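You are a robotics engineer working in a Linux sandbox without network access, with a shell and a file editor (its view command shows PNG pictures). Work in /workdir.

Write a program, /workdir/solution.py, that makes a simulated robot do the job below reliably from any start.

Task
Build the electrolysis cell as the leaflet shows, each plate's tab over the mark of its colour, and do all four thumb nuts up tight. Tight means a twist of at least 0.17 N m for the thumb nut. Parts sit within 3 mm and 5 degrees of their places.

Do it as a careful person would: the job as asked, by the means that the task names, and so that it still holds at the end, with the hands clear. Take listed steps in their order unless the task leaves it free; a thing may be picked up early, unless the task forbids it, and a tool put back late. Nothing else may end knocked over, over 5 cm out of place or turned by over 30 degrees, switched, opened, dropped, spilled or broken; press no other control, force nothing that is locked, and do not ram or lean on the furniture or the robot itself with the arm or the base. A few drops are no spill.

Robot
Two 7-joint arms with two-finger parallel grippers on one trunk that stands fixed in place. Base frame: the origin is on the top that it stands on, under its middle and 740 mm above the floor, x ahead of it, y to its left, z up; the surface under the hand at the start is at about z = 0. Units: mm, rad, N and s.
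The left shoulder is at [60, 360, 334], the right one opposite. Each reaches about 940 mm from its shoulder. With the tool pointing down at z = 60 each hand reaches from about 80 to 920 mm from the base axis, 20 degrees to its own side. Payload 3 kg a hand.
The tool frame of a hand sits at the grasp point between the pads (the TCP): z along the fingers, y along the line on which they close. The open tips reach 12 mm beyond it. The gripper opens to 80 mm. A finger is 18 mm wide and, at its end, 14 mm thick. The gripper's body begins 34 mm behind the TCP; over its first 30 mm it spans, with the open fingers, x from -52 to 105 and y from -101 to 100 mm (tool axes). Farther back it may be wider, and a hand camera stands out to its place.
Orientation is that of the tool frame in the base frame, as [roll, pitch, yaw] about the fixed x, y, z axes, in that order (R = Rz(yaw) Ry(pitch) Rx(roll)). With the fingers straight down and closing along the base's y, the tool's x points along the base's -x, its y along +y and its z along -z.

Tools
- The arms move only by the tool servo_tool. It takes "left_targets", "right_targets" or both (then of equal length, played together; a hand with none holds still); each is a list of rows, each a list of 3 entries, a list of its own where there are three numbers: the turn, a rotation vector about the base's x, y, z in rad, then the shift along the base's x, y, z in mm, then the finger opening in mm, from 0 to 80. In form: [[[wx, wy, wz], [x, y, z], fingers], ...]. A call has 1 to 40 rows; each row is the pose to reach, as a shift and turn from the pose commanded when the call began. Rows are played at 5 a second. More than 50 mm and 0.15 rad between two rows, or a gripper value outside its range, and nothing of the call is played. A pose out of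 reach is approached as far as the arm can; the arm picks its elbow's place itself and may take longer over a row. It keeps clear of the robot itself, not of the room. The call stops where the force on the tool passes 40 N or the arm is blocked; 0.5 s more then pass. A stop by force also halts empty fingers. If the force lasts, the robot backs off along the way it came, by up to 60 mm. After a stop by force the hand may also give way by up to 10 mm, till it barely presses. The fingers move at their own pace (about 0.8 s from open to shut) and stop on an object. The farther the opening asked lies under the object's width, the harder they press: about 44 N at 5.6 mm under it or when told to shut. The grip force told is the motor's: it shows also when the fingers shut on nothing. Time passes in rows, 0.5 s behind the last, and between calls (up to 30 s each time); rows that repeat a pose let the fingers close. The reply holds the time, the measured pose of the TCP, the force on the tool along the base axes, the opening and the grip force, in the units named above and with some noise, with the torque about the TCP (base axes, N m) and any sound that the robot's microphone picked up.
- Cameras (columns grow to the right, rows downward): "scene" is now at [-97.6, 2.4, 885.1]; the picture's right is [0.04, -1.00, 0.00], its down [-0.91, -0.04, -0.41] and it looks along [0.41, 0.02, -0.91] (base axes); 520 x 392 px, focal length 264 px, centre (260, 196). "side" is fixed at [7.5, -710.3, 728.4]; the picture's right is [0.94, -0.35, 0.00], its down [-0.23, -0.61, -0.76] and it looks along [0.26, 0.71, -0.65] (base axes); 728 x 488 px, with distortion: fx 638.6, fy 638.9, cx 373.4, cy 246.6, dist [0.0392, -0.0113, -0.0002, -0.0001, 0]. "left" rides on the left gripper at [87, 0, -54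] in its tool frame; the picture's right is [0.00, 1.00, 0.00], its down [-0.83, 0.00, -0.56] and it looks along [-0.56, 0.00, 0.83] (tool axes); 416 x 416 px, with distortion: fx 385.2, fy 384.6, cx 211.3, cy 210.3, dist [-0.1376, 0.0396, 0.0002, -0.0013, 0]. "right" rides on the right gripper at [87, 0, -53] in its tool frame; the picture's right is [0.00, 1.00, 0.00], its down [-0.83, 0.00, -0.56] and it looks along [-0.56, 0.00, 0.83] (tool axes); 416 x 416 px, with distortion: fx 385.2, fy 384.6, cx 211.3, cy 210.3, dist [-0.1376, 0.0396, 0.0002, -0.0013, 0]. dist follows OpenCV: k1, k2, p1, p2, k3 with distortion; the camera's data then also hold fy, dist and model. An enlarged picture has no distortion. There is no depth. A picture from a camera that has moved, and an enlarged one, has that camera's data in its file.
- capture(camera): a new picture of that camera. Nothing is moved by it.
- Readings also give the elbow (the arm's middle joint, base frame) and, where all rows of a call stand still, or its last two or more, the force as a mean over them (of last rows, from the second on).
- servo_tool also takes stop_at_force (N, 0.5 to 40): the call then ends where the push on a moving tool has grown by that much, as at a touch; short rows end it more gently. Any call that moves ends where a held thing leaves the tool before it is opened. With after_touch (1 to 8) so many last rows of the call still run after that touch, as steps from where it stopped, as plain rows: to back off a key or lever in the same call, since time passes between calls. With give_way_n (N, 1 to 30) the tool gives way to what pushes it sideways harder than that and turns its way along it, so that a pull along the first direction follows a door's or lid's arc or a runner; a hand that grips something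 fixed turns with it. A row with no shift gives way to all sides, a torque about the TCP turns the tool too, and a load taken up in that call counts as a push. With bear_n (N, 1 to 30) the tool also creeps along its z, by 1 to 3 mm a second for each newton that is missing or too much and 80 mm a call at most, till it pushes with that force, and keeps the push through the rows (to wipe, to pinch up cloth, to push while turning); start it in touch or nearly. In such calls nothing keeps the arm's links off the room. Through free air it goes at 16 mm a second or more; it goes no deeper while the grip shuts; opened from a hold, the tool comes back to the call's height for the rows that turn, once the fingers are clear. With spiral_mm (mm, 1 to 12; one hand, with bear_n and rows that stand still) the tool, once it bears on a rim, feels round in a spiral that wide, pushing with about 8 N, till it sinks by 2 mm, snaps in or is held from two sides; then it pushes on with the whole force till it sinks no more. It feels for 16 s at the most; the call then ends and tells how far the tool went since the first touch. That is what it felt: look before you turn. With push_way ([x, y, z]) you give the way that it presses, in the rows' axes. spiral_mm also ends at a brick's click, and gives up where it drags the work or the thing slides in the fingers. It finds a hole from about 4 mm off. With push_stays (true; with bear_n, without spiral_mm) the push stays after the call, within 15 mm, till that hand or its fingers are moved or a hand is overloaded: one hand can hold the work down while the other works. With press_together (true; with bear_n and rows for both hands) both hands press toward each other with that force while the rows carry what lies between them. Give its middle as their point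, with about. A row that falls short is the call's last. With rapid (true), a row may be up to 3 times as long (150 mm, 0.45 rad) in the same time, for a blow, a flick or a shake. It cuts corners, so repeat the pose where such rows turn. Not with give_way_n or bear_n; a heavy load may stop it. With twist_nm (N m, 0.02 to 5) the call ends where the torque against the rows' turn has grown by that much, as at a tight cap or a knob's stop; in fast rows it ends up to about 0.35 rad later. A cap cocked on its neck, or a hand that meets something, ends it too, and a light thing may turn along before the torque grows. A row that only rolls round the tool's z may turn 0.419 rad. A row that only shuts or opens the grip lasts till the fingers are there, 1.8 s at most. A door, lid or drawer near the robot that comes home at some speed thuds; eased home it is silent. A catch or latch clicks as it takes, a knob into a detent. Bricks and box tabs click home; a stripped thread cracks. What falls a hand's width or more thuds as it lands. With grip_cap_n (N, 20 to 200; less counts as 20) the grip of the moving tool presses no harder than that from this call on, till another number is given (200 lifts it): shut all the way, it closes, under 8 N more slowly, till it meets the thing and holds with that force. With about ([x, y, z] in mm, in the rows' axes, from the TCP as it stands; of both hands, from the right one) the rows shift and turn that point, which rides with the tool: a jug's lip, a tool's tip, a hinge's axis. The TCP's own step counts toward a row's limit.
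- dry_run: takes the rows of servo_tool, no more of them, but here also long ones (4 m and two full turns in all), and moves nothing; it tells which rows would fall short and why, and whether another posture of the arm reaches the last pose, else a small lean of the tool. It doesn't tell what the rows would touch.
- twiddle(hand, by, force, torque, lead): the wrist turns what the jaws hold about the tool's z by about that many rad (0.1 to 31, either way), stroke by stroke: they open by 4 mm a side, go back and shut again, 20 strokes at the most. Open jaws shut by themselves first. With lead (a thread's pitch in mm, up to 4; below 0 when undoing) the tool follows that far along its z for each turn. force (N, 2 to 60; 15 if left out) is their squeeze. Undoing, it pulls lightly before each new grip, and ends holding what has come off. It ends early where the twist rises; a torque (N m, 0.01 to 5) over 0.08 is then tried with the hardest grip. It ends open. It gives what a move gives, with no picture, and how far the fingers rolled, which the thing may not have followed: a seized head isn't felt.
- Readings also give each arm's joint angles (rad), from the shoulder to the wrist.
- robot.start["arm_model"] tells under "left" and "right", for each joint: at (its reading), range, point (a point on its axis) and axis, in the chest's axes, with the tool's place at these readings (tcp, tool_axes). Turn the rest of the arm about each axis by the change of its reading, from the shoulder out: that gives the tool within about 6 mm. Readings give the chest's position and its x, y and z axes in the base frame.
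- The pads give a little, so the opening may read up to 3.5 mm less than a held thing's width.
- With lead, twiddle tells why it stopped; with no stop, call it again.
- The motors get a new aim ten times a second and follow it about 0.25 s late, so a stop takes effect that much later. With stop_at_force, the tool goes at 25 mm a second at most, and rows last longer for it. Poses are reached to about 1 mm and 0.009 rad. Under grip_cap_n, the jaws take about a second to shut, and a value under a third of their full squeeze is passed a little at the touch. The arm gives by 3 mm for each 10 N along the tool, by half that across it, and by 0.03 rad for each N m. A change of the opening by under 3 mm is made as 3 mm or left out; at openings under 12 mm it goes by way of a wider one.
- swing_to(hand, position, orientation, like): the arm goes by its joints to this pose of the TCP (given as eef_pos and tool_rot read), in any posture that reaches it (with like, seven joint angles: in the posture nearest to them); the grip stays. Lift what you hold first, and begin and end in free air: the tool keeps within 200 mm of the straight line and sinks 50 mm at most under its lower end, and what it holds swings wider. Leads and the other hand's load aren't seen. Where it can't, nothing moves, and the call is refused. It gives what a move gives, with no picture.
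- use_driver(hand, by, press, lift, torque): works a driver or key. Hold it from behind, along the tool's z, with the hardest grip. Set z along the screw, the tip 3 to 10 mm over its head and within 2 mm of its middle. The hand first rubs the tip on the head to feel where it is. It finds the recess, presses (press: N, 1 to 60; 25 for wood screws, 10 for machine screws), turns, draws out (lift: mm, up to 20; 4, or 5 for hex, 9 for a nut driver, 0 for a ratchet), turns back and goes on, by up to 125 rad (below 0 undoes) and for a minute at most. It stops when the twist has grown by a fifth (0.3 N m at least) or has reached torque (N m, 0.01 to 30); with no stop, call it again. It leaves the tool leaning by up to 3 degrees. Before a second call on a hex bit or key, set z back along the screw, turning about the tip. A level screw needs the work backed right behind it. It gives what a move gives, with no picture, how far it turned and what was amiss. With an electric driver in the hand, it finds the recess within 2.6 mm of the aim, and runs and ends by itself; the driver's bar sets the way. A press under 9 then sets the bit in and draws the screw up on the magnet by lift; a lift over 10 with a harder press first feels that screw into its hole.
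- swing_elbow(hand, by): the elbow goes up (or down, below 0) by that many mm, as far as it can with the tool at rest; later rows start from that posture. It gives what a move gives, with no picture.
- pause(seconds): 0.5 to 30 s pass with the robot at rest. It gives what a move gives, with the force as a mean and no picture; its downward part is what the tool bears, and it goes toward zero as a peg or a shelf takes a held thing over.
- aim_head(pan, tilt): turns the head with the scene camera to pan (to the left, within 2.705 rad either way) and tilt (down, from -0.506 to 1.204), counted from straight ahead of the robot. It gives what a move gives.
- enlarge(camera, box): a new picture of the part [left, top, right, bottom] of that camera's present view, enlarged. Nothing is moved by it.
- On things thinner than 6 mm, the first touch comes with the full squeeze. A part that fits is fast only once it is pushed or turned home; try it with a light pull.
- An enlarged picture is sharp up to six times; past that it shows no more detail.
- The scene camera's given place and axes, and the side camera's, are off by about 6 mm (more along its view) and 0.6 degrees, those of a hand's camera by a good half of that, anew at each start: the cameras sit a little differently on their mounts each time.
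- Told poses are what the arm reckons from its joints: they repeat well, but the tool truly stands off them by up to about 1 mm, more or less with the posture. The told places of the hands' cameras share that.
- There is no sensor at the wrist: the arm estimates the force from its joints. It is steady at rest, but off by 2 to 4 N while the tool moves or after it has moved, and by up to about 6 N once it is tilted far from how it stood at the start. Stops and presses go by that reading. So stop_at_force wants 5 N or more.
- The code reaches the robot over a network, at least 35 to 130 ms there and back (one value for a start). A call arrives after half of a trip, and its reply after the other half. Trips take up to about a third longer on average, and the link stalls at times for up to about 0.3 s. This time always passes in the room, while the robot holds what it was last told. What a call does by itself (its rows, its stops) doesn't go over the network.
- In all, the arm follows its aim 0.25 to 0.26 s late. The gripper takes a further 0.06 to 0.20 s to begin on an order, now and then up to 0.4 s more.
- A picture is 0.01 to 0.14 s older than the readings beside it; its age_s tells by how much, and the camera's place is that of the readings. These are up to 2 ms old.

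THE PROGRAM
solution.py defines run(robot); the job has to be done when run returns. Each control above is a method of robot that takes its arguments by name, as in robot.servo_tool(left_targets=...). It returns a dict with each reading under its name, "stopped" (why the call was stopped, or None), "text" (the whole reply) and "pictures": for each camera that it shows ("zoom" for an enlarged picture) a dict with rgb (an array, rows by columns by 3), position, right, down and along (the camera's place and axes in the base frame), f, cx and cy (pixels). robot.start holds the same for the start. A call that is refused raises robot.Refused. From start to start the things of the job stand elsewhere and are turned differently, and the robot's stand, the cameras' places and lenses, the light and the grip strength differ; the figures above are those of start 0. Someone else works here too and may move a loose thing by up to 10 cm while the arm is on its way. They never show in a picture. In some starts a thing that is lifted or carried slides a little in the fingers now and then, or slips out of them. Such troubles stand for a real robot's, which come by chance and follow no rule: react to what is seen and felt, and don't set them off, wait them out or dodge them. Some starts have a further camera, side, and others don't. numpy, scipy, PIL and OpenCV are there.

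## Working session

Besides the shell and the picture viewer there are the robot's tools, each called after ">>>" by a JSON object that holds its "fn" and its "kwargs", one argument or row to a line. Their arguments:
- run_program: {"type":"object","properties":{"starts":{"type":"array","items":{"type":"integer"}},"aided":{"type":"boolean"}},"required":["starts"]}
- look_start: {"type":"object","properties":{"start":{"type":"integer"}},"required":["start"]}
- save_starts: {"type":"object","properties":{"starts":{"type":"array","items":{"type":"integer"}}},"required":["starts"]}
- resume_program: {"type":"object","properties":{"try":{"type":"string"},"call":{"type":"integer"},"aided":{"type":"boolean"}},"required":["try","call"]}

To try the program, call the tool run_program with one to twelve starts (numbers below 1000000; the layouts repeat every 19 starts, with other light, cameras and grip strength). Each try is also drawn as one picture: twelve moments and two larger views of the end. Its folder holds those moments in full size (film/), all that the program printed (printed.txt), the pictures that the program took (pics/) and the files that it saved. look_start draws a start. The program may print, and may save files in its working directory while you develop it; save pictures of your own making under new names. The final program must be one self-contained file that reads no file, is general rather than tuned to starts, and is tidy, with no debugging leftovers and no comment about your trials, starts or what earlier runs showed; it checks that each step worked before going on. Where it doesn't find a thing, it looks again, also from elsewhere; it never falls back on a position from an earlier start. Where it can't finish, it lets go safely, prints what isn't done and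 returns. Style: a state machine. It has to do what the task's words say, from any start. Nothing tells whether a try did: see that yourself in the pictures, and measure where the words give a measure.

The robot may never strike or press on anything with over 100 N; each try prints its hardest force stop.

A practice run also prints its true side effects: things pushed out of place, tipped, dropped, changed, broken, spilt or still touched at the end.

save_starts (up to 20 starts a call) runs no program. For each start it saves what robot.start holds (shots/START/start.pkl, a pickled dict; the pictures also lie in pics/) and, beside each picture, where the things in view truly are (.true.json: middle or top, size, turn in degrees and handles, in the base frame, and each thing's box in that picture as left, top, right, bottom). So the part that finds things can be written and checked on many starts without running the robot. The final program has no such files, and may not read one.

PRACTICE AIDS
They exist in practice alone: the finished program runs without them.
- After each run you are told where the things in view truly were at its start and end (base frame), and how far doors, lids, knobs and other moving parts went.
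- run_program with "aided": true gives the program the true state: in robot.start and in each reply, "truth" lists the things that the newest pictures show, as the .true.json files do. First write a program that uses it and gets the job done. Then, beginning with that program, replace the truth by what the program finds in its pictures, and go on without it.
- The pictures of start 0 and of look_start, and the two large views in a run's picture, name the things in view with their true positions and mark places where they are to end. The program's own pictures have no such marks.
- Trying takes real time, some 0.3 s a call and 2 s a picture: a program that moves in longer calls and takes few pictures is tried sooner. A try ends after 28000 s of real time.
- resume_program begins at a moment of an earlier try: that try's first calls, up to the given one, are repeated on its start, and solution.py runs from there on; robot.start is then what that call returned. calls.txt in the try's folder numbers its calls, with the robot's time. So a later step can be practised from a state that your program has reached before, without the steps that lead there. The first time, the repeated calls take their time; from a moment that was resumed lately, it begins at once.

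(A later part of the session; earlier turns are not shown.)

```bash
cd /workdir; cat dev/m7_job.py
```

```text
# ---------------------------------------------------------------- the job

TOUCH, BUMP, PUSH, SNAG = 5.0, 8.0, 12.0, 22.0      # forces that end a move
NUT_WIDTH, NUT_OPENING = 24.0, 33.0
NUT_TRAVEL = 5.5        # from where a nut rests on its thread to its seat; a turn takes it 1 mm down
NUT_LOOSE = 0.2         # how far above its seat a nut is run down before any is tightened
LIGHT_GRIP, HARD_GRIP = 20, 200
LEVERED = 0.85          # how far a nut's knurls part the jaws as these slip on it
FEELING_TURN = 0.13     # the turn between two readings of the jaws
SLIP_TURN = 1.3         # the jaws slip on a tight nut within this turn
BRISK_TURN = 2.4        # the turn in which the slipping jaws work a tight nut on, knurl by knurl
FIRM_GRIP = 34.0        # a hardest grip that falls short of this force is made up for by brisk turns
BRISK_ROUNDS = 3
TURNS_AT_TIGHTENING = 48
STEEP = 0.32            # from this slope between the fingers on, a sheet on a floor tends to slip under them
TROUBLES_PER_STEP = 20


class State(Enum):
    CLEAR_VIEW = auto()
    FIND_CELL = auto()
    CALIBRATE = auto()
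    INSPECT = auto()
    SURVEY = auto()
    SEARCH = auto()
    CHOOSE = auto()
    APPROACH = auto()
    DRAG = auto()
    GRIP = auto()
    CARRY = auto()
    SET_DOWN = auto()
    ALIGN = auto()
    INSERT = auto()
    THREAD = auto()
    REVISIT = auto()
    CHECK = auto()
    RUN_DOWN = auto()
    TIGHTEN = auto()
    RECOVER = auto()
    GIVE_UP = auto()
    ABANDON = auto()
    FINISH = auto()
    DONE = auto()


class Job:
    """The state machine: each state is the method of its name, which returns the next state."""

    def __init__(self, robot):
        self.room = Room()
        self.arms = Arms(robot, self.room)
        self.eyes, self.world = Eyes(self.arms), World(self.room)
        self.planner = Planner(self.room, self.arms.joints)
        self.todo, self.skipped = assembly(), []
        self.uncalibrated, self.uninspected = list(HANDS), list(self.world.trays)
        self.pans = itertools.cycle((0.0, 0.25, -0.25))
        self.overview = None
        self.cell_lost = True
        self.troubles = 0
        self.part = None        # the part that is being worked on
        self.reach = None       # the plan that a hand is following
        self.held = None        # the part's pose in that hand, while it is held
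        self.checks = 0         # how many more looks may show that the part lies on its seat
        self.nuts = []          # the nuts that are on, in the crosswise order of their rods
        self.tightenings = 0
        self.tight_nuts = 0     # how many nuts in a row were found tight
        self.grip_force = 0.0   # of the jaws in their last stroke

    @property
    def step(self):
        return self.todo[0]

    @property
    def hand(self):
        return self.reach.hand

    def run(self):
        state = State.CLEAR_VIEW
        while state is not State.DONE:
            try:
                state = getattr(self, state.name.lower())()
            except (Trouble, ValueError, cv2.error) as trouble:     # the latter two: a view or a plan makes no sense
                print(f"{state.name}: {trouble}")
                state = State.DONE if state is State.ABANDON else self.after(trouble)
        undone = [f"{step.shape.name} not on" for step in self.skipped + self.todo]
        if self.tight_nuts < len(RODS):
            undone.append("thumb nuts not all tight")
        print("Not done: " + "; ".join(undone) if undone else "The cell is built and its four nuts are tight.")

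    def after(self, trouble):
        """Takes note of a trouble; tells the state that deals with it."""
        self.troubles += 1
        self.cell_lost |= isinstance(trouble, CellLost)
        self.room.caution = min(12, self.room.caution + 3 * isinstance(trouble, HeldBack))
        return State.RECOVER if self.troubles < TROUBLES_PER_STEP + 4 else State.ABANDON

    def onward(self):
        """The state that takes the job up from where it stands."""
        if self.troubles >= TROUBLES_PER_STEP:
            return State.GIVE_UP
        if self.cell_lost:
            return State.FIND_CELL
        if self.uncalibrated:
            return State.CALIBRATE
        if self.uninspected:
            return State.INSPECT
        if self.holding():
            return State.CARRY
        if self.checks:
            return State.REVISIT
        if self.todo:
            return State.CHOOSE
        if any(self.height_of(nut) > NUT_LOOSE + 0.1 for nut in self.nuts):
            return State.RUN_DOWN
        rounds = BRISK_ROUNDS if self.grip_force < FIRM_GRIP else 1
        unfinished = self.tight_nuts < rounds * len(self.nuts) and self.tightenings < TURNS_AT_TIGHTENING
        return State.TIGHTEN if unfinished else State.FINISH

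    # -- finding things

    def clear_view(self):
        """Draws both hands back and up from where they start."""
        for hand in HANDS:
            self.arms.slide(hand, moved(self.arms.tool(hand), (-100, 0, 120)))
        return self.onward()

    def find_cell(self):
        self.overview = self.eyes.overview(next(self.pans))
        self.world.find_cell(self.overview)
        self.cell_lost = False
        return self.onward()

    def calibrate(self):
        """Fits each hand camera's mount, and the head camera's, to the cell's base."""
        hand, rough = self.uncalibrated[0], self.room.cell
        views = []
        for q in self.planner.circuit(hand, CALIBRATION_VIEWS):
            self.arms.engage(hand, q)
            views.append(self.eyes.look(hand))
        T, _ = locate(CELL, views, rough, 24, 0.12)
        for reach in (8, 3):
            T, score = fit(CELL, flat(*T[:2, 3], 0, yaw_of(T)), views, LEVEL, reach, calibrate=True)
        if score < 0.5:
            views[0].camera.mount = np.eye(4)
            raise CellLost(f"the {hand} camera does not show the cell where the head's camera did")
        self.room.cell = flat(*T[:2, 3], 0, yaw_of(T))
        shift = (self.room.cell - rough)[:3, 3]
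        if np.linalg.norm(shift) < 25:
            self.overview.camera.mount = inverse(self.overview.told) @ moved(self.overview.pose, shift)
            self.world.leaflet.pose = self.room.leaflet = moved(self.room.leaflet, shift)
        self.uncalibrated.pop(0)
        if not self.uncalibrated:
            self.world.survey(self.overview)
        return self.onward()

    def survey(self):
        """Looks over the table from the head; should that not do, the hands will search all of it."""
        self.troubles += 2
        self.world.survey(self.eyes.overview(next(self.pans)))
        if not any(part.shape is self.step.shape for part in self.world.known()):
            places = sorted(table_places(10, 170), key=lambda place: math.dist(place, self.room.cell[:3, 3]))
            self.world.unknown(self.step.shape)[0].leads = places
        return self.onward()

    def look_out(self, point, distance):
        """Brings a hand to where its camera shows the point, from another side than before."""
        self.reach = self.planner.lookout(point, distance)
        if self.reach:
            self.arms.engage(self.hand, self.reach.high)
        return self.reach is not None

    def inspect(self):
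        """Looks at a whole tray with a hand's camera: from close by, its ridges are too much alike."""
        tray = self.uninspected.pop(0)
        if tray.pose is not None and self.look_out(tray.place, 3 * tray.shape.half[1]):
            self.world.refit_fixture(tray, self.eyes.look(self.hand))
        return self.onward()

    def search(self):
        """Looks with a hand's camera at the next place where the missing part may lie."""
        point = self.part.leads.pop(0)
        if self.look_out(point, 240):
            self.world.hunt(self.part, self.eyes.look(self.hand), point)
        return self.onward()

    def sight_part(self):
        if not self.world.sight_around(self.part, self.eyes.look(self.hand)):
            self.world.forget(self.part)
            raise Trouble(f"the {self.part.shape.name} is not where it was")

    # -- taking a part

    def plan_taking(self, part, like=None):
        """A grip on the part or, if there is none that works, a way to drag it to where there is."""
        situation = (self.step, part.pose, self.world.boxes(part), self.world.cell_clutter(), like)
        grip = self.planner.picking(*situation)
        steep = grip is not None and grip.on_floor and STEEP < abs(grip.tool[:3, 1] @ part.pose[:3, 2]) < 0.9
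        if grip and (part.missed_grips + 3 * steep < 2 or self.world.on_cell(part.pose)):
            return grip
        return self.planner.dragging(*situation) or grip or self.planner.dragging(*situation, anywhere=True)

    def choose(self):
        """Picks the part for the next step: first a missing one is searched for, and one on the cell is taken."""
        self.part = next((part for part in self.world.unknown(self.step.shape) if part.leads), None)
        if self.part:
            return State.SEARCH
        parts = [part for part in self.world.known() if part.shape is self.step.shape]
        if not parts:
            return State.SURVEY
        self.part = next((part for part in parts if self.seated(part.pose)), None)
        if self.part:
            self.checks = 1
            return State.REVISIT
        plans = [(self.plan_taking(part), part) for part in parts]
        in_the_way = [(plan, part) for plan, part in plans if plan and self.world.on_cell(part.pose)]
        self.reach, self.part = min(in_the_way or plans, key=lambda plan: plan[0].cost if plan[0] else math.inf)
        if self.reach is None:
            self.world.forget(self.part)
            raise Trouble(f"there is no way to take the {self.part.shape.name} as it seems to lie")
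        return State.APPROACH

    def approach(self):
        """Looks from above and again from close by, until the plan holds."""
        for _ in range(5):
            self.arms.engage(self.hand, self.reach.high)
            self.sight_part()
            earlier, self.reach = self.reach, self.plan_taking(self.part, self.reach)
            if self.reach is None:
                return State.CHOOSE
            if not self.reach.alike(earlier):
                continue
            self.arms.fingers(self.hand, self.reach.opening)
            self.arms.move(self.hand, self.reach.back(LOW_LOOK), step=25, stop_at_force=PUSH)
            self.sight_part()
            earlier, self.reach = self.reach, self.plan_taking(self.part, self.reach)
            if self.reach and self.reach.alike(earlier):
                return State.GRIP if self.reach.shift is None else State.DRAG
            self.arms.retreat(earlier, 5)
            if self.reach is None:
                return State.CHOOSE
        raise Trouble(f"no plan for taking the {self.part.shape.name} holds")

    def lower_fingers(self):
        """Brings the fingers to where the plan wants them; a floor or a top under them is felt for."""
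        arms, hand, plan = self.arms, self.hand, self.reach
        if abs(arms.opening[hand] - plan.opening) > 2:
            arms.fingers(hand, plan.opening)
        arms.move(hand, plan.back(LOW_LOOK - 10))
        arms.move(hand, plan.back(16), step=10, stop_at_force=BUMP)
        arms.settle(hand, plan.back(16), 0.6)
        feeling = plan.on_floor or plan.shift is not None
        if feeling:
            arms.move(hand, plan.back(5), step=4, stop_at_force=TOUCH)
        if arms.slide(hand, plan.back(-3 if feeling else 0), step=1 if feeling else 4, stop_at_force=TOUCH):
            if (plan.tool - arms.tool(hand))[:3, 3] @ plan.way > (1.8 if plan.on_floor else 4):
                raise Trouble(f"the fingers met something on their way to the {self.part.shape.name}")

    def drag(self):
        """Presses on a part with shut fingers and drags it."""
        arms, hand, part = self.arms, self.hand, self.part
        self.troubles += 1
        self.lower_fingers()
        start, before = arms.aim[hand], part.pose
        rows = arms.still(hand, 6) + arms.rows(hand, moved(start, self.reach.shift), step=3.5)
        arms.play(hand, rows, bear_n=BUMP, push_way=DOWNWARD.tolist(), stop_at_force=SNAG)
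        part.pose = moved(part.pose, (arms.tool(hand) - start)[:3, 3] * (1, 1, 0))
        part.missed_grips = min(part.missed_grips, 2) - 1
        arms.slide(hand, moved(arms.tool(hand), (0, 0, LOW_LOOK)), step=12)
        arms.rise(hand)
        self.sight_part()
        distance, angle = apart(before, part.pose)
        if distance < np.linalg.norm(self.reach.shift) / 3 and (angle < 0.15 or part.shape is NUT):
            self.planner.failed.append(self.reach)
        return self.onward()

    def grip(self):
        arms, hand, part = self.arms, self.hand, self.part
        part.missed_grips += 1
        self.lower_fingers()
        arms.fingers(hand, 0, grip_cap_n=part.shape.squeeze)
        self.held = inverse(arms.tool(hand)) @ part.pose
        self.held[1, 3] = (inverse(self.reach.tool) @ part.pose)[1, 3]      # the jaws centre what they hold
        self.check_width()
        if self.fast_on_cell():
            self.troubles += 1
            return self.leave_on_cell()
        aside = off_the_feet(corners_of(part.shape.bulk(part.pose)))
        arms.move(hand, moved(arms.aim[hand], aside - 15 * self.reach.way), step=5)
        arms.retreat(self.reach, LOW_LOOK - 15)
        self.check_width()
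        part.missed_grips = 0
        return State.CARRY

    def holding(self):
        return self.held is not None and -7 < self.arms.width(self.hand) - self.reach.width < 5

    def check_width(self):
        if not self.holding():
            raise Trouble(f"the fingers do not hold the {self.part.shape.name}")

    def held_pose(self):
        return self.arms.tool(self.hand) @ self.held

    def let_go(self, T):
        self.part.pose, self.held, self.room.load = T, None, np.zeros((0, 3))
        self.arms.fingers(self.hand, self.reach.width + RELEASE)

    # -- putting it on

    def sight_held(self, view):
        """Measures the part's pose in the fingers; tells whether the view shows it there."""
        self.check_width()
        shape, tool = self.part.shape, self.arms.tool(self.hand)
        T, score = (nut_in_fingers(view, tool, self.held) if shape is NUT else
                    part_in_fingers(off_the_table(shape), view, tool, self.held))
        between_pads = min(off_slab(carry(tool, (0, 0, 6)), b.pose, b.half) for b in shape.bulk(T)) < 8
        edge_on = shape in SHEETS and abs(self.held[1, 2]) > 0.9
        seen = between_pads and not edge_on and score >= (0.2 if shape is NUT else 0.25)
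        if seen:
            self.held = inverse(tool) @ T
        self.room.load = corners_of(shape.bulk(self.held))
        return seen

    def plan_placing(self, like=None):
        return self.planner.placing(self.step, self.hand, self.held, self.reach.width, self.world.cell_clutter(), like)

    def carry(self):
        self.sight_held(self.eyes.look(self.hand))
        placing = self.plan_placing()
        if placing is None:
            return State.SET_DOWN
        self.reach = placing
        self.arms.engage(self.hand, placing.high)
        return State.ALIGN

    def lay_down(self):
        arms, hand = self.arms, self.hand
        arms.rise(hand)
        self.reach, lying = self.planner.setting_down(self.step, hand, self.held, self.reach.width,
                                                      self.world.boxes(self.part), self.world.cell_clutter())
        arms.engage(hand, self.reach.high)
        arms.move(hand, self.reach.back(LOW_LOOK), step=25, stop_at_force=PUSH)
        arms.slide(hand, self.reach.back(12), step=10, stop_at_force=BUMP)
        arms.slide(hand, self.reach.back(-3), step=3, stop_at_force=TOUCH)
        self.let_go(lying)
        arms.retreat(self.reach, LOW_LOOK)

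    def set_down(self):
        """Lays the part on a free spot, to take it anew."""
        self.troubles += 1
        self.lay_down()
        self.sight_part()
        return self.onward()

    def height_over_seat(self):
        return self.held_pose()[2, 3] - self.step.seats[0][2, 3]

    def over_guides(self, gap):
        """The tool's pose with the part that far above the tops of its pins or rods."""
        lowest = corners_of(self.part.shape.bulk(self.reach.tool @ self.held))[:, 2].min()
        return self.reach.back(self.step.guide_top + gap - lowest)

    def nearest_seat(self, T):
        return min(self.step.seats, key=lambda seat: apart(self.room.cell @ seat, T)[1])

    def over_seat(self, T, tolerance):
        return math.dist(T[:2, 3], (self.room.cell @ self.step.seats[0])[:2, 3]) < tolerance

    def align(self):
        """Sees the part and the cell in one picture, and brings the one over the other."""
        arms, hand = self.arms, self.hand
        for _ in range(6):
            view = self.eyes.look(hand)
            seen = self.sight_held(view)
            self.world.sight_cell(view, self.part.shape.bulk(self.held_pose()))
            earlier, placing = self.reach, self.plan_placing(self.reach)
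            if placing is None or not placing.alike(earlier):
                arms.retreat(earlier, 5)
                self.planner.failed.append(earlier)
                self.troubles += 1
                return self.onward()
            self.reach = placing
            hover = self.over_guides(7 if seen else 20)
            distance, angle = apart(arms.tool(hand), hover)
            if distance < 2.5 and angle < 0.03:
                return State.SET_DOWN if not seen else State.THREAD if self.part.shape is NUT else State.INSERT
            if distance > 30:
                arms.slide(hand, moved(hover, (0, 0, 25)), step=25)
            arms.move(hand, hover, step=10, stop_at_force=BUMP)
        raise Trouble(f"the {self.part.shape.name} does not line up with the cell")

    def fast_on_cell(self):
        """Whether the held part is on its pins or rods and withstands a light pull."""
        T = self.held_pose()
        if not self.over_seat(T, 8) or T[2, 3] > self.step.guide_top + self.part.shape.half[2] + 6:
            return False
        higher = moved(self.arms.aim[self.hand], (0, 0, 8))
        stopped = self.arms.slide(self.hand, higher, step=0.7, stop_at_force=PUSH - 1)
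        return stopped is not None or self.held_pose()[2, 3] < T[2, 3] + 4

    def finish_step(self, T):
        """Counts the part as built in, at the pose T in the cell's frame."""
        self.world.loose.remove(self.part)
        self.world.built.append(Thing(self.todo.pop(0).shape, T))
        self.nuts = [thing for thing in self.world.built if thing.shape is NUT]
        self.part, self.checks, self.troubles = None, 0, 0
        self.planner.failed, self.room.caution = [], 0.0

    def leave_on_cell(self, turned=0.0):
        """Lets go of the part. A nut is only left once its thread holds it; other parts are looked at next."""
        seat = self.nearest_seat(self.held_pose())
        self.checks = 2
        self.let_go(self.room.cell @ seat)
        if self.part.shape is NUT:
            self.finish_step(moved(seat, (0, 0, NUT_TRAVEL - turned / math.tau)))
        self.arms.retreat(self.reach, HOVER)
        return State.CHECK if self.checks else self.onward()

    def insert(self):
        arms, hand, step = self.arms, self.hand, self.step
        arms.settle(hand, self.over_guides(3), 0.35)
        to_the_seat = (self.reach.tool @ self.held)[2, 3] - step.seats[0][2, 3] < 1
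        arms.slide(hand, self.reach.back(-1.5 if to_the_seat else 0), step=3, stop_at_force=PUSH)
        snagged = arms.tool(hand)[2, 3] > self.reach.tool[2, 3] + 3
        if snagged or self.height_over_seat() > step.highest + 1:
            arms.play(hand, arms.still(hand, 2), bear_n=PUSH, spiral_mm=4, push_way=DOWNWARD.tolist())
        if self.height_over_seat() > step.highest + 1:
            raise Trouble(f"the {step.shape.name} does not go on")
        return self.leave_on_cell()

    def stroke_length(self):
        return float(np.clip(self.room.roll_range(self.hand, self.arms.joints(self.hand))[1], 1.0, STROKE))

    def thread(self):
        """Lowers the nut on to its rod, gives it a first turn and tries whether the thread has taken it."""
        arms, hand = self.arms, self.hand
        arms.settle(hand, self.over_guides(2), 0.3)
        arms.slide(hand, self.reach.back(NUT_TRAVEL - 2), step=1.5, stop_at_force=TOUCH)
        if self.height_over_seat() > NUT_TRAVEL + 1.5:
            arms.play(hand, arms.still(hand, 2), bear_n=BUMP, spiral_mm=3, push_way=DOWNWARD.tolist())
        angle, axis = self.stroke_length(), (self.held_pose() - arms.tool(hand))[:3, 3]
        arms.roll(hand, angle, step=0.14, bear_n=TOUCH, about=axis.tolist())
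        if not self.fast_on_cell():
            raise Trouble("the thread has not taken the thumb nut")
        return self.leave_on_cell(angle)

    def revisit(self):
        if not self.look_out((self.room.cell @ self.step.seats[0])[:3, 3], 170):
            raise Trouble("no hand can look at the cell")
        return State.CHECK

    def seated(self, T):
        """Whether a part at T lies where the step wants it. That a nut is on its thread can only be felt."""
        seat = self.room.cell @ self.nearest_seat(T)
        return (self.step.shape is not NUT and self.over_seat(T, 3) and -5 < T[2, 3] - seat[2, 3] < 2.5
                and apart(seat, T)[1] < 0.087)

    def check(self):
        """Sees whether the part lies on its seat; if it is not there or hangs higher, it is taken anew."""
        view, part = self.eyes.look(self.hand), self.part
        seat = self.nearest_seat(part.pose)
        self.world.sight_cell(view, part.shape.bulk(part.pose))
        T = self.world.sight_on_guides(part.shape, seat, view)
        self.checks -= 1
        if T is not None and self.seated(T):
            self.finish_step(seat)
        elif T is None and not self.checks:
            self.world.forget(part)
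            raise Trouble(f"the {part.shape.name} is not on the cell")
        elif not self.checks:
            part.pose = T
            raise Trouble(f"the {part.shape.name} does not lie on its seat")
        return self.onward()

    # -- turning the nuts

    @staticmethod
    def height_of(nut):
        return nut.place[2] - NUT_SEAT

    def around(self, nut):
        """The tool's pose with the fingers around a nut that is on its rod."""
        return flat(*carry(self.room.cell, nut.place), yaw_of(self.reach.tool)) @ inverse(NUT_HELD)

    def reach_nut(self, nut):
        arms = self.arms
        self.reach = self.planner.turning(nut.place)
        if self.reach is None:
            raise Trouble("no hand can turn the thumb nut")
        arms.engage(self.hand, self.reach.high)
        if abs(arms.opening[self.hand] - NUT_OPENING) > 2:
            arms.fingers(self.hand, NUT_OPENING)
        arms.move(self.hand, self.reach.back(HOVER + 10), step=25)
        self.world.sight_cell(self.eyes.look(self.hand))
        arms.settle(self.hand, moved(self.around(nut), (0, 0, HOVER - 5)), 1.0)
        arms.move(self.hand, self.around(nut), step=5, stop_at_force=BUMP)

    def stroke(self, nut, angle, squeeze, steps=1):
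        """Turns the nut on by a stroke of the wrist; tells the angle turned and whether the nut stood fast.

        A nut that stands fast levers the jaws apart with its knurls, and the stroke ends there.
        """
        arms, hand = self.arms, self.hand
        arms.settle(hand, self.around(nut), 0.4)
        arms.fingers(hand, 0, grip_cap_n=squeeze)
        self.grip_force = arms.grip_force(hand)
        narrowest, turned, fast = arms.width(hand), 0.0, False
        if abs(narrowest - NUT_WIDTH) > 4:
            raise Trouble("the fingers do not find the thumb nut on its rod")
        for _ in range(steps):
            arms.roll(hand, angle / steps, sink=angle / steps / math.tau)
            narrowest, turned = min(narrowest, arms.width(hand)), turned + angle / steps
            fast = arms.width(hand) > narrowest + LEVERED
            if fast:
                break
        nut.pose[2, 3] = max(NUT_SEAT - 0.5, nut.pose[2, 3] - turned / math.tau)
        arms.fingers(hand, NUT_OPENING)
        arms.roll(hand, -turned)
        return turned, fast

    def run_down(self):
        """Turns the highest nut down until it is just short of its bar."""
        nut = max(self.nuts, key=self.height_of)
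        self.reach_nut(nut)
        longest = self.stroke_length()
        while self.height_of(nut) > NUT_LOOSE + 0.1:
            self.stroke(nut, min(longest, math.tau * (self.height_of(nut) - NUT_LOOSE)), LIGHT_GRIP)
        self.arms.retreat(self.reach, HOVER)
        return self.onward()

    def tighten(self):
        """Tightens the nuts crosswise and by degrees, going round until none yields to the hardest grip.

        A firm grip holds a twist of over 0.2 N m before it slips; a weak one holds more in a brisk turn than in a slow one.
        """
        nut = self.nuts[self.tightenings % len(self.nuts)]
        self.reach_nut(nut)
        longest, turned, fast = self.stroke_length(), 0.0, False
        while turned < STROKE / 2 + 0.5 and not fast:
            angle, fast = self.stroke(nut, longest, HARD_GRIP, math.ceil(longest / FEELING_TURN))
            turned += angle
        self.tight_nuts = self.tight_nuts + 1 if fast and turned < SLIP_TURN else 0
        self.tightenings, self.troubles = self.tightenings + 1, 0
        if self.tight_nuts and self.grip_force < FIRM_GRIP:
            self.stroke(nut, min(longest, BRISK_TURN), HARD_GRIP)
        self.arms.retreat(self.reach, HOVER)
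        return self.onward()

    # -- when something goes wrong

    def recover(self):
        """Accounts for a part that has left the fingers or is fast on the cell, and lifts the hands clear."""
        arms = self.arms
        if self.reach:
            self.planner.failed.append(self.reach)
        if self.holding():
            if self.fast_on_cell():
                return self.leave_on_cell()
        elif self.held is not None:
            self.let_go(self.held_pose())
            self.checks = int(self.over_seat(self.part.pose, 15))
            if not self.checks:
                self.world.forget(self.part)
        for hand in HANDS:
            if arms.squeezing(hand) and not self.holding():
                arms.fingers(hand, arms.width(hand) + RELEASE)
            arms.rise(hand)
        return self.onward()

    def put_down_here(self):
        """Lowers the held part until it touches something, and lets it go there."""
        tool = self.arms.tool(self.hand)
        self.arms.slide(self.hand, moved(tool, tool[2, 3] * DOWNWARD), step=10, stop_at_force=TOUCH)
        self.let_go(None)

    def give_up(self):
        """Puts down what is held and leaves the step undone, and with it those that build on it."""
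        if self.holding():
            try:
                self.lay_down()
            except Trouble:
                self.put_down_here()
        if not self.todo or self.step.shape is not NUT:
            return State.FINISH
        self.skipped.append(self.todo.pop(0))
        self.held, self.checks, self.troubles = None, 0, 0
        return State.RECOVER

    def abandon(self):
        """Ends the job where even giving up has failed."""
        if self.holding():
            self.put_down_here()
        for hand in HANDS:
            self.arms.rise(hand)
        return State.DONE

    def finish(self):
        self.arms.park()
        return State.DONE


def run(robot):
    Job(robot).run()
```

```bash
cd /workdir; cat dev/m0_head.py; cat dev/m6_world.py
```

```text
"""Builds the electrolysis cell: five sheets, the top block, two clamp bars and four thumb nuts.

The head camera finds things roughly. The hand cameras, calibrated on the cell's coloured marks,
fit edge models of the parts before each grip, in the grip, and after each part is put on.
Lengths are in mm, angles in rad; a pose is a 4 x 4 matrix in the base frame.
"""
import copy
import heapq
import itertools
import math
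from dataclasses import dataclass, field, replace
from enum import Enum, auto

import cv2
import numpy as np
from scipy.spatial.transform import Rotation

HANDS = ("left", "right")
OTHER = {"left": "right", "right": "left"}


class Trouble(Exception):
    """A step did not work out; the state machine decides what to try next."""


class Refusal(Trouble):
    """The robot refused a call and did not move."""


class HeldBack(Trouble):
    """The robot ended a move short of its goal, to keep clear of itself."""


# ---------------------------------------------------------------- poses

def pose(shift=(0, 0, 0), turn=(0, 0, 0)):
    """The pose with this position and rotation vector."""
    T = np.eye(4)
    T[:3, :3] = Rotation.from_rotvec(np.array(turn, float)).as_matrix()
    T[:3, 3] = shift
    return T


def flat(x, y, z, yaw):
    return pose((x, y, z), (0, 0, yaw))


def moved(T, shift):
    """T shifted along the base axes."""
    return pose(shift) @ T


def inverse(T):
    return np.linalg.inv(T)


def carry(T, points):
    return np.asarray(points, float) @ T[:3, :3].T + T[:3, 3]


def turn_of(R):
    return Rotation.from_matrix(R[:3, :3]).as_rotvec()


def euler_of(T):
    """Roll, pitch and yaw."""
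    return [math.atan2(T[2, 1], T[2, 2]), math.atan2(-T[2, 0], math.hypot(T[0, 0], T[1, 0])), yaw_of(T)]


def yaw_of(T):
    return math.atan2(T[1, 0], T[0, 0])


def tilt_of(T):
    return math.acos(min(1.0, abs(T[2, 2])))


def apart(A, B):
    """The distance and the angle between two poses."""
    return np.linalg.norm(A[:3, 3] - B[:3, 3]), np.linalg.norm(turn_of(A @ inverse(B)))


def between(A, B, share):
    T = pose(turn=share * turn_of(B @ inverse(A))) @ A
    T[:3, 3] = A[:3, 3] + share * (B[:3, 3] - A[:3, 3])
    return T


DOWN = pose(turn=(math.pi, 0, 0))



# ---------------------------------------------------------------- what is where

HEAD_TILT = 1.13
DEPTH_DOUBT = 0.028     # by what share of its distance a view may misjudge a part's height
TABLE_AREA = ((370, 0), (350, 600))     # middle and reach
ROBOT_FEET = (((0, 0), 55), ((60, 360), 100), ((60, -360), 100))    # middles and radii
CALIBRATION_VIEWS = [flat(25, 0, 185, -1.2), flat(25, 0, 185, 1.2), flat(85, 15, 185, 0), flat(15, -15, 125, 0)]


class Eyes:
    """Takes views with the head's camera and with those of the hands."""

    def __init__(self, arms):
        self.arms = arms
        self.cameras = {name: Camera() for name in ("scene", *HANDS)}
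        self.seats = {hand: inverse(arms.tool(hand)) @ told_pose(arms.reading["pictures"][hand]) for hand in HANDS}

    def look(self, hand):
        self.arms.call("pause", seconds=0.5)
        picture = self.arms.call("capture", camera=hand)["pictures"][hand]
        tool, gap = self.arms.tool(hand), self.arms.width(hand) / 2
        pad = gap + 1.5 if self.arms.squeezing(hand) else gap - 2
        fingers = [box((-12, 12), (side * pad, side * (gap + 32)), (-34, 14)).at(tool) for side in (-1, 1)]
        return View(self.cameras[hand], [picture], fingers, told=tool @ self.seats[hand])

    def overview(self, pan):
        """The table and the leaflet from the head, pieced together from enlarged pictures."""
        self.arms.park()
        self.arms.call("aim_head", pan=pan, tilt=HEAD_TILT)
        whole = self.arms.call("capture", camera="scene")["pictures"]["scene"]
        tiles = []
        for xs, ys in itertools.product(((-20, 330), (330, 760)), ((-600, -200), (-200, 200), (200, 600))):
            top = LEAFLET_HEIGHT if xs[0] > 0 and sum(ys) == 0 else 0
            seen = carry(inverse(told_pose(whole)), box(xs, ys, (0, top)).corners())
            pixels = seen[:, :2] / seen[:, 2:] * whole["f"] + (whole["cx"], whole["cy"])
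            frame = np.r_[np.maximum(pixels.min(0) - 2, 0), np.minimum(pixels.max(0) + 2, whole["rgb"].shape[1::-1])]
            tiles.append(self.arms.call("enlarge", camera="scene", box=[int(n) for n in frame])["pictures"]["zoom"])
        return View(self.cameras["scene"], tiles, focal=950)


@dataclass(eq=False)
class Thing:
    shape: Shape
    pose: np.ndarray = None     # None while it is not known
    seen_close: bool = False
    missed_grips: int = 0
    leads: list = field(default_factory=list)   # where to search for it while it is missing
    portrait: View = None       # a view in which a hand's camera found it

    @property
    def place(self):
        return self.pose[:3, 3]


class CellLost(Trouble):
    """A hand's camera does not show the cell where it was."""


def off_the_table(shape):
    """The shape as it looks before other things: the clear block shows its tint only against the table."""
    return shape.without_colours() if shape is BLOCK else shape


def sliding_along(eye, T, rise):
    """T raised by that much along the line of sight from the eye."""
    sight = eye - T[:3, 3]
    return moved(T, sight * rise / sight[2])


def standing(eye, T):
    """The pose T, seen from the eye, of a thing that stands on the table."""
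    return flat(*sliding_along(eye, T, -T[2, 3])[:3, 3], yaw_of(T))


def bulk_of(things):
    return [solid for thing in things if thing.pose is not None for solid in thing.shape.bulk(thing.pose)]


def outside(points, circles):
    """Which points lie, seen from above, in none of the circles."""
    free = np.ones(np.shape(points)[:-1], bool)
    for middle, radius in circles:
        free &= np.linalg.norm(points[..., :2] - middle[:2], axis=-1) > radius
    return free


def off_the_feet(points):
    """The level shift that takes the points out from under the robot's feet, which overhang."""
    shift = np.zeros(3)
    for middle, radius in ROBOT_FEET:
        nearest = min(points[:, :2] - middle, key=np.linalg.norm)
        shift[:2] += nearest * max(0, (radius + 8) / np.linalg.norm(nearest) - 1)
    return shift


def table_places(height, step):
    places = grid((*TABLE_AREA[0], height), TABLE_AREA[1], step)
    return places[outside(places, ROBOT_FEET)]


class World:
    """Where the things are, as far as the views have shown it."""

    def __init__(self, room):
        self.room = room
        self.leaflet, self.trays = Thing(LEAFLET), [Thing(SHEET_TRAY), Thing(BAR_TRAY)]
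        self.loose = [Thing(step.shape) for step in assembly()]
        self.built = []     # with their poses in the cell's frame
        self.mirages = []   # things from the head's views that a closer look did not bear out

    def known(self, without=None):
        return [thing for thing in self.loose if thing.pose is not None and thing is not without]

    def unknown(self, shape):
        return [thing for thing in self.loose if thing.pose is None and thing.shape is shape]

    def forget(self, part):
        if not part.seen_close:
            self.mirages.append(replace(part))
        looks = 4 if part.shape in SHEETS and self.by_cell(part.place) else 1      # there it may stand on edge
        part.pose, part.seen_close, part.leads = None, False, [np.r_[part.place[:2], 10]] * looks

    def built_things(self):
        return [Thing(thing.shape, self.room.cell @ thing.pose) for thing in self.built]

    def by_cell(self, point):
        return math.dist(point[:2], self.room.cell[:2, 3]) < 150

    def on_cell(self, T):
        return math.dist(T[:2, 3], self.room.cell[:2, 3]) < 60 and T[2, 3] > STACK_FOOT

    def cell_boxes(self):
        """The cell as far as it is built, and the leaflet."""
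        return (bulk_of([Thing(CELL, self.room.cell)] + self.built_things())
                + [solid.grown(3) for solid in bulk_of([self.leaflet])])

    def boxes(self, without=None):
        return self.cell_boxes() + bulk_of(self.trays + self.known(without))

    def cell_clutter(self):
        return Clutter(self.cell_boxes(), self.room.cell[:3, 3])

    # -- from the head

    def find_cell(self, view):
        """Finds the leaflet and the cell's base."""
        if self.leaflet.pose is None:
            T, score = search(LEAFLET, view, grid((520, 0, 0), (130, 250), 6), 2, 0.2)[0]
            if score < 0.4:
                raise Trouble("the leaflet is not to be seen")
            self.leaflet.pose = self.room.leaflet = standing(view.eye, T)
        shape = CELL.with_parts(self.built, (BAR, NUT))
        T, score = search(shape, view.without(bulk_of([self.leaflet])), table_places(0, 7), 3)[0]
        if score < 0.3:
            raise Trouble("the cell's base is not to be seen")
        self.room.cell = standing(view.eye, T)

    def survey(self, view):
        """Finds the trays and parts whose places are not known."""
        view = view.without([solid.grown(3) for solid in bulk_of([self.leaflet] + self.built_things())])
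        for tray in self.trays:
            if tray.pose is None:
                T, score = search(tray.shape, view, table_places(0, 7), 2, 0.2)[0]
                tray.pose = standing(view.eye, T) if score > 0.3 else None
        for shape in (GASKET, ANODE, MEMBRANE, CATHODE, BAR, NUT, BLOCK):
            missing = self.unknown(shape)
            if missing:
                taken = self.rivals(shape) + [thing for thing in self.mirages if thing.shape is shape]
                if shape is BLOCK:
                    taken += [Thing(CELL, self.room.cell)] + [t for t in self.known() if t.shape not in (BAR, NUT)]
                places = table_places(12, 5 if shape in (BAR, NUT) else 7)
                for part, (T, score) in zip(missing, self.candidates(shape, view, places, len(missing), taken)):
                    if score > 0.3:
                        part.pose, part.leads = self.rested(part, T, view.eye), []

    def rivals(self, shape, without=None):
        """The other things of this shape that lie in plain sight."""
        built = self.built_things() if shape in (BAR, NUT) else []
        return [thing for thing in self.known(without) + built if thing.shape is shape]

    def masked(self, view, rivals):
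        """The view, blind to the rivals and to the leaflet with its drawings."""
        return view.without([solid.grown(1) for solid in bulk_of(rivals + [self.leaflet])])

    @staticmethod
    def candidates(shape, view, places, count, taken):
        """The likeliest poses among the places for things of this shape, apart from the taken ones."""
        circles = [(thing.place, 18 if shape is NUT else 25) for thing in taken] + list(ROBOT_FEET)
        places = places[outside(places, circles) & view.shows(places)]
        found = search(shape, view, places, count + (8 if shape is BLOCK else 2)) if len(places) else []
        return [(T, score) for T, score in found if outside(T[:3, 3], circles)]

    def rested(self, part, T, eye):
        """The pose T, moved along the line of sight to where the part lies on something."""
        shape, T, doubt = part.shape, tidied(part.shape, T), DEPTH_DOUBT * math.dist(eye, T[:3, 3])
        if T[2, 2] > 0.9985:
            T = flat(*T[:3, 3], yaw_of(T) if shape.turns else 0)
        floors = [thing.shape.boxes[0].at(thing.pose) for thing in self.trays + [Thing(CELL, self.room.cell)]
                  if thing.pose is not None]
        gaps = [Clutter(boxes, T[:3, 3]).leeway(shape.bulk(T)) for boxes in (floors, self.boxes(part))]
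        gap = gaps[0] if gaps[0] < 0 else min(gaps, key=abs)
        return sliding_along(eye, T, -gap) if gap < doubt and (abs(gap) < doubt or gaps[0] < 0) else T

    # -- from a hand

    def convincing(self, shape, T):
        """The least score with which a hand's view shows such a thing there: a tray's ridges mimic the clear block."""
        if shape is BLOCK and any(off_slab(T[:3, 3] * (1, 1, 0), b.pose, b.half) < 5 for b in bulk_of(self.trays)):
            return 0.5
        return 0.33 if shape in (BLOCK, NUT) else 0.42

    def hunt(self, part, view, point):
        """Looks around the point, also on the cell, for a part whose place is not known."""
        shape, rivals = part.shape, self.rivals(part.shape)
        levels = [grid((*point[:2], 10), 150, 5)]
        if self.by_cell(point):
            levels += [grid(self.room.cell[:3, 3] + (0, 0, height), 70, 4) for height in (35, 55, 75)]
        masked = self.masked(view, rivals)
        found = [entry for places in levels for entry in self.candidates(shape, masked, places, 1, rivals)]
        T, score = max(found, key=lambda entry: entry[1], default=(None, 0))
        if T is not None and score >= self.convincing(shape, T):
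            self.take_in(part, T, view)
        elif shape in SHEETS:
            found = [propped_sheet(shape, masked, np.maximum(places, (-np.inf, -np.inf, 22))) for places in levels]
            T, score = max(found, key=lambda entry: entry[1])
            if score >= 0.5:
                self.take_in(part, T, view)

    def take_in(self, part, T, view):
        part.pose, part.seen_close, part.leads, part.portrait = self.rested(part, T, view.eye), True, [], view

    def sight(self, part, view, reach, spread, heights=None):
        """Looks for the part within reach of where it is thought to be; tells whether it is there."""
        rivals = [thing for thing in self.rivals(part.shape, part) if math.dist(thing.place, part.place) > 20]
        views = [self.masked(view, rivals) if reach > 30 else view]
        T, score = locate(part.shape, views, part.pose, reach, spread, heights)
        if score < self.convincing(part.shape, T) or any(math.dist(thing.place, T[:3, 3]) < 10 for thing in rivals):
            return False
        self.take_in(part, T, view)
        return True

    @staticmethod
    def sight_propped(part, view):
        """The same for a sheet that stands steeply, which the view may show edge-on: its portrait helps out."""
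        if part.shape not in SHEETS or part.portrait is None or tilt_of(part.pose) < PROPPED:
            return False
        outline = part.shape.without_colours()
        starts = [part.pose @ pose((0, 0, z)) for z in (-3, 0, 3)]
        T, _ = best_fit(outline, starts, [view, part.portrait], (3, 3, 4, 0.1, 0.05, 0.05), 4)
        seen = agreement(outline, T, [view]) > 0.3
        part.pose = T if seen else part.pose
        return seen

    def sight_around(self, part, view):
        """Looks for the part at its place and then around it, and takes in its neighbours as well."""
        if self.sight_propped(part, view):
            return True
        if not (self.sight(part, view, 24, 0.35) or self.sight(part, view, 120, math.pi, (5, 20))):
            return False
        for thing in self.known(part):
            if math.dist(thing.place, part.place) < 130 and view.shows(thing.place[None])[0] and not thing.seen_close:
                self.sight(thing, view, 15, 0.2)
        for fixture in self.trays + [self.leaflet]:
            if fixture.pose is not None and min(off_slab(part.place, b.pose, b.half) for b in bulk_of([fixture])) < 70:
                self.refit_fixture(fixture, view)
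        part.pose = self.rested(part, part.pose, view.eye)
        return True

    def refit_fixture(self, fixture, view):
        view = view.without(bulk_of(self.known()))
        views, steps = ([view, fixture.portrait], (0,)) if fixture.portrait else ([view], range(-9, 10, 3))
        starts = [fixture.pose @ pose((x, y, 0)) for x in steps for y in steps]
        T, score = best_fit(fixture.shape, starts, views, (4, 4, 0.1, 0.001, 0.001, 0.01), 3)
        if score > 0.4:
            fixture.pose, fixture.portrait = T, views[-1]
            self.room.leaflet = self.leaflet.pose

    def sight_cell(self, view, blocks=()):
        """Measures the cell's pose; blocks hide parts of it. The bars have play, so they only guide the fit."""
        whole = CELL.with_parts(self.built, (BAR, NUT))
        outline, before = whole.without_colours(), self.room.cell
        starts = [before @ pose((x, y, 0)) for x in (-4, 0, 4) for y in (-4, 0, 4)]
        T, score = best_fit(outline, starts, [view], LEVEL, 3, blocks)
        if score < (0.33 if apart(T, before)[0] < 1.5 else 0.45):
            rough, _ = locate(whole, [view.without(blocks[:1])], before, 110, 0.8)
            T, score = fit(outline, standing(view.eye, rough), [view], LEVEL, 3, blocks)
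            if score < 0.5:
                raise CellLost("the cell is not where it was")
        exact = CELL.with_parts(self.built, (NUT,)).without_colours()
        T, _ = fit(exact, T, [view], (0.7, 0.7, 0.1, 0.001, 0.001, 0.015), 1.0, blocks)
        self.room.cell = flat(*T[:2, 3], 0, yaw_of(T))

    def sight_on_guides(self, shape, seat, view):
        """The pose of a part that is on the pins or rods over this seat, or None if none shows there."""
        starts = [self.room.cell @ seat @ pose((0, 0, z)) for z in (0, 3, 6, 10, 15, 22)]
        slack = (0.3, 0.3, 5, 0.02, 0.02, 0.02) if shape is NUT else (0.7, 0.7, 5, 0.1, 0.1, 0.02)
        T, score = best_fit(off_the_table(shape), starts, [view], slack, 2.5)
        return T if score > 0.48 else None
```

```bash
cd /workdir; cat dev/probe.py; cat dev/probe_full.py; cat dev/m2_arms.py; ls runs | tail -5
```

```text
def _nut(job, nut, truth=None):
    place = carry(job.room.cell, nut.place)
    ts = [t for t in truth or job.arms.reading.get("truth") or [] if t["name"] == "thumb nut" and math.dist(t["centre"][:2], place[:2]) < 10]
    return ts[0]["yaw"] if ts else float("nan")
_stroke = Job.stroke; _GAINS = []
def _stroked(self, nut, angle, squeeze, steps=1):
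    a = _nut(self, nut); out = _stroke(self, nut, angle, squeeze, steps)
    if squeeze == HARD_GRIP:
        g = (a - _nut(self, nut) + 30) % 360 - 30
        _GAINS.append("%d%s%.0f" % ([n is nut for n in self.nuts].index(True), "B" if steps == 1 else ":", g))
    return out
Job.stroke = _stroked
def probe(job):
    arms = job.arms; print("visits", job.tightenings, "gains", " ".join(_GAINS))
    for k, nut in enumerate(job.nuts):
        job.reach_nut(nut); hand = job.hand; y0 = _nut(job, nut); loads = []
        if y0 != y0: print("PROBE nut", k, "not listed"); arms.retreat(job.reach, HOVER); continue
        for _ in range(5):
            goal = job.around(nut)
            arms.settle(hand, goal @ flat(0, 0, 0, (yaw_of(goal) - math.radians(_nut(job, nut))) % (math.pi / 4)), 0.4)
            z = np.mean([arms.call("pause", seconds=0.5)[hand + "_moment"][2] for _ in range(2)])
            arms.fingers(hand, 0, grip_cap_n=HARD_GRIP); g = arms.grip_force(hand)
            arms.roll(hand, 0.06); loads.append(arms.reading[hand + "_moment"][2] - z)
            arms.fingers(hand, NUT_OPENING)
        print("PROBE nut", k, hand, "grip", g, "mean %.2f N m" % np.mean(loads), np.round(loads, 2).tolist(), "yielded %.0f deg in all" % ((y0 - _nut(job, nut) + 180) % 360 - 180))
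        arms.retreat(job.reach, HOVER)
    arms.park()


def run(robot):
    job = Job(robot); job.run()
    print("job ended at", job.arms.reading["clock"])
    if len(job.nuts) == 4: probe(job)


class Arms:
    """The robot's controls, in terms of poses."""

    def __init__(self, robot, room):
        self.robot, self.room, self.reading = robot, room, robot.start
        self.opening = {hand: 80.0 for hand in HANDS}
        self.aim = {hand: self.tool(hand) for hand in HANDS}

    def call(self, control, **arguments):
        try:
            reply = getattr(self.robot, control)(**arguments)
        except self.robot.Refused as refusal:
            raise Refusal(f"{control} was refused: {refusal}") from refusal
        if "left_eef_pos" in reply:
            self.reading = reply
        return reply

    def tool(self, hand):
        T = pose(self.reading[f"{hand}_eef_pos"])
        T[:3, :3] = Rotation.from_euler("xyz", self.reading[f"{hand}_tool_rot"]).as_matrix()
        return T

    def joints(self, hand):
        return np.array(self.reading[f"{hand}_joint angles"], float)

    def width(self, hand):
        return self.reading[f"{hand}_gripper_width"]

    def grip_force(self, hand):
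        return self.reading[f"{hand}_gripper_force"]

    def squeezing(self, hand):
        """Whether the fingers are shut on something."""
        return self.width(hand) > self.opening[hand] + 4

    def drive(self, hand, control, goal, arguments):
        """Calls a control that moves the hand, and keeps track of the pose that the arm is told to hold."""
        reply = self.call(control, **arguments)
        tool, stopped = self.tool(hand), reply["stopped"]
        arrived = goal is not None and stopped is None and apart(tool, goal)[0] < 2.5
        self.aim[hand] = between(goal, tool, 0.3) if arrived else tool
        if "left the tool" in (stopped or ""):
            raise Trouble("the part slipped out of the fingers")
        return stopped

    def play(self, hand, rows, goal=None, **options):
        """Plays rows that lead to the goal; tells why they were stopped, or None."""
        return self.drive(hand, "servo_tool", goal, {f"{hand}_targets": rows, **options})

    def rows(self, hand, goal, step=45.0):
        """The rows of a straight move from the present pose."""
        tool = self.aim[hand]
        shift, turn = goal[:3, 3] - tool[:3, 3], turn_of(goal @ inverse(tool))
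        count = min(38, max(1, math.ceil(np.linalg.norm(shift) / step), math.ceil(np.linalg.norm(turn) / 0.14)))
        return [[(turn * n / count).tolist(), (shift * n / count).tolist(), self.opening[hand]]
                for n in range(1, count + 1)]

    def still(self, hand, count):
        return [[[0, 0, 0], [0, 0, 0], self.opening[hand]]] * count

    def slide(self, hand, goal, step=45.0, **options):
        """Moves straight toward the goal; tells what stopped the move, or None."""
        return self.play(hand, self.rows(hand, goal, step), goal, **options)

    def move(self, hand, goal, step=45.0, **options):
        """Moves straight to the goal through what should be free air."""
        stopped = self.slide(hand, goal, step, **options)
        if stopped:
            raise Trouble(f"the {hand} hand did not get where it should: {stopped}")
        if apart(self.tool(hand), goal)[0] > 6:
            raise HeldBack(f"the {hand} hand fell short")

    def settle(self, hand, goal, tolerance):
        """Corrects the tool's pose until it is that near the goal, as far as the arm allows."""
        for _ in range(4):
            distance, angle = apart(self.tool(hand), goal)
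            if distance < tolerance and angle < tolerance / 50:
                break
            self.move(hand, goal)

    def roll(self, hand, angle, sink=0.0, step=0.4, **options):
        """Turns the upright tool clockwise, as seen from above, and lowers it meanwhile."""
        count = math.ceil(abs(angle) / step)
        rows = [[[0, 0, -angle * n / count], [0, 0, -sink * n / count], self.opening[hand]]
                for n in range(1, count + 1)]
        stopped = self.play(hand, rows, moved(self.aim[hand] @ flat(0, 0, 0, angle), (0, 0, -sink)), **options)
        if stopped:
            raise Trouble(f"the {hand} wrist was stopped in its turn: {stopped}")

    def fingers(self, hand, opening, **options):
        self.opening[hand] = float(np.clip(opening, 0, 80))
        self.play(hand, self.still(hand, 1), self.aim[hand], **options)

    def swing(self, hand, q):
        """Swings the arm to a posture; tells whether the robot found a way there."""
        T = tool_poses(hand, q)[0]
        try:
            stopped = self.drive(hand, "swing_to", None, dict(
                hand=hand, position=T[:3, 3].tolist(), orientation=euler_of(T), like=q.tolist()))
        except Refusal:
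            return False
        if stopped:
            raise Trouble(f"the {hand} arm was stopped on its way: {stopped}")
        return True

    def swing_straight(self, hand, q):
        """The same in pieces, short enough that the robot keeps to the straight way of the joints and accepts it."""
        for _ in range(12):
            way = q - self.joints(hand)
            shares = np.array([1, 0.7, 0.5, 0.35, 0.2, 0.1]) / (1 + abs(way[:6]).max() // LONGEST_SWING)
            taken = next((share for share in shares if self.swing(hand, q - (1 - share) * way)), None)
            if taken in (1, None):
                return taken == 1
        return False

    def travel(self, hand, q):
        """Brings the arm to a posture through free air."""
        goal, barred = tool_poses(hand, q)[0], []
        distance, angle = apart(self.tool(hand), goal)
        path = follow(hand, self.joints(hand), goal) if distance < 200 and angle < 0.8 else None
        if path is not None and abs(path[-1] - q).max() < 0.25:
            if self.room.way_clear(hand, np.r_[[self.joints(hand)], path], self.joints(OTHER[hand])):
                return self.move(hand, goal)
        while len(barred) < 5:
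            for stop in self.room.route(hand, self.joints(hand), q, self.joints(OTHER[hand]), barred):
                if not self.swing_straight(hand, stop):
                    barred.append((self.joints(hand), stop))
                    break
            else:
                return
        raise Trouble(f"the {hand} arm finds no way")

    def rise(self, hand, height=130.0):
        """Lifts the tool out of whatever it is among, toward that height."""
        missing = height - self.tool(hand)[2, 3]
        if missing > 40:
            self.slide(hand, moved(self.tool(hand), (0, 0, 35)), step=12)
            missing -= 35
        q = self.room.above(hand, self.joints(hand), missing) if missing > 10 else None
        if q is not None:
            self.slide(hand, tool_poses(hand, q)[0], step=30)

    def park(self, hands=HANDS):
        for hand in hands:
            if apart(self.tool(hand), tool_poses(hand, PARKED)[0])[0] > 15:
                self.rise(hand)
                self.travel(hand, PARKED)

    def engage(self, hand, q):
        """Brings one arm to a posture, with the other one out of its way."""
        self.park([OTHER[hand]])
        self.travel(hand, q)

    def retreat(self, reach, distance):
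        """Draws the tool back the way it came, and on upward."""
        hand, high = reach.hand, tool_poses(reach.hand, reach.high)[0]
        self.move(hand, moved(self.aim[hand], -distance * reach.way), step=12)
        if apart(self.tool(hand), high)[1] < 0.3:
            self.slide(hand, high, step=30)
        else:
            self.rise(hand, high[2, 3])
062_start77
062_start86
062_start91
062_start93
062_start94
```

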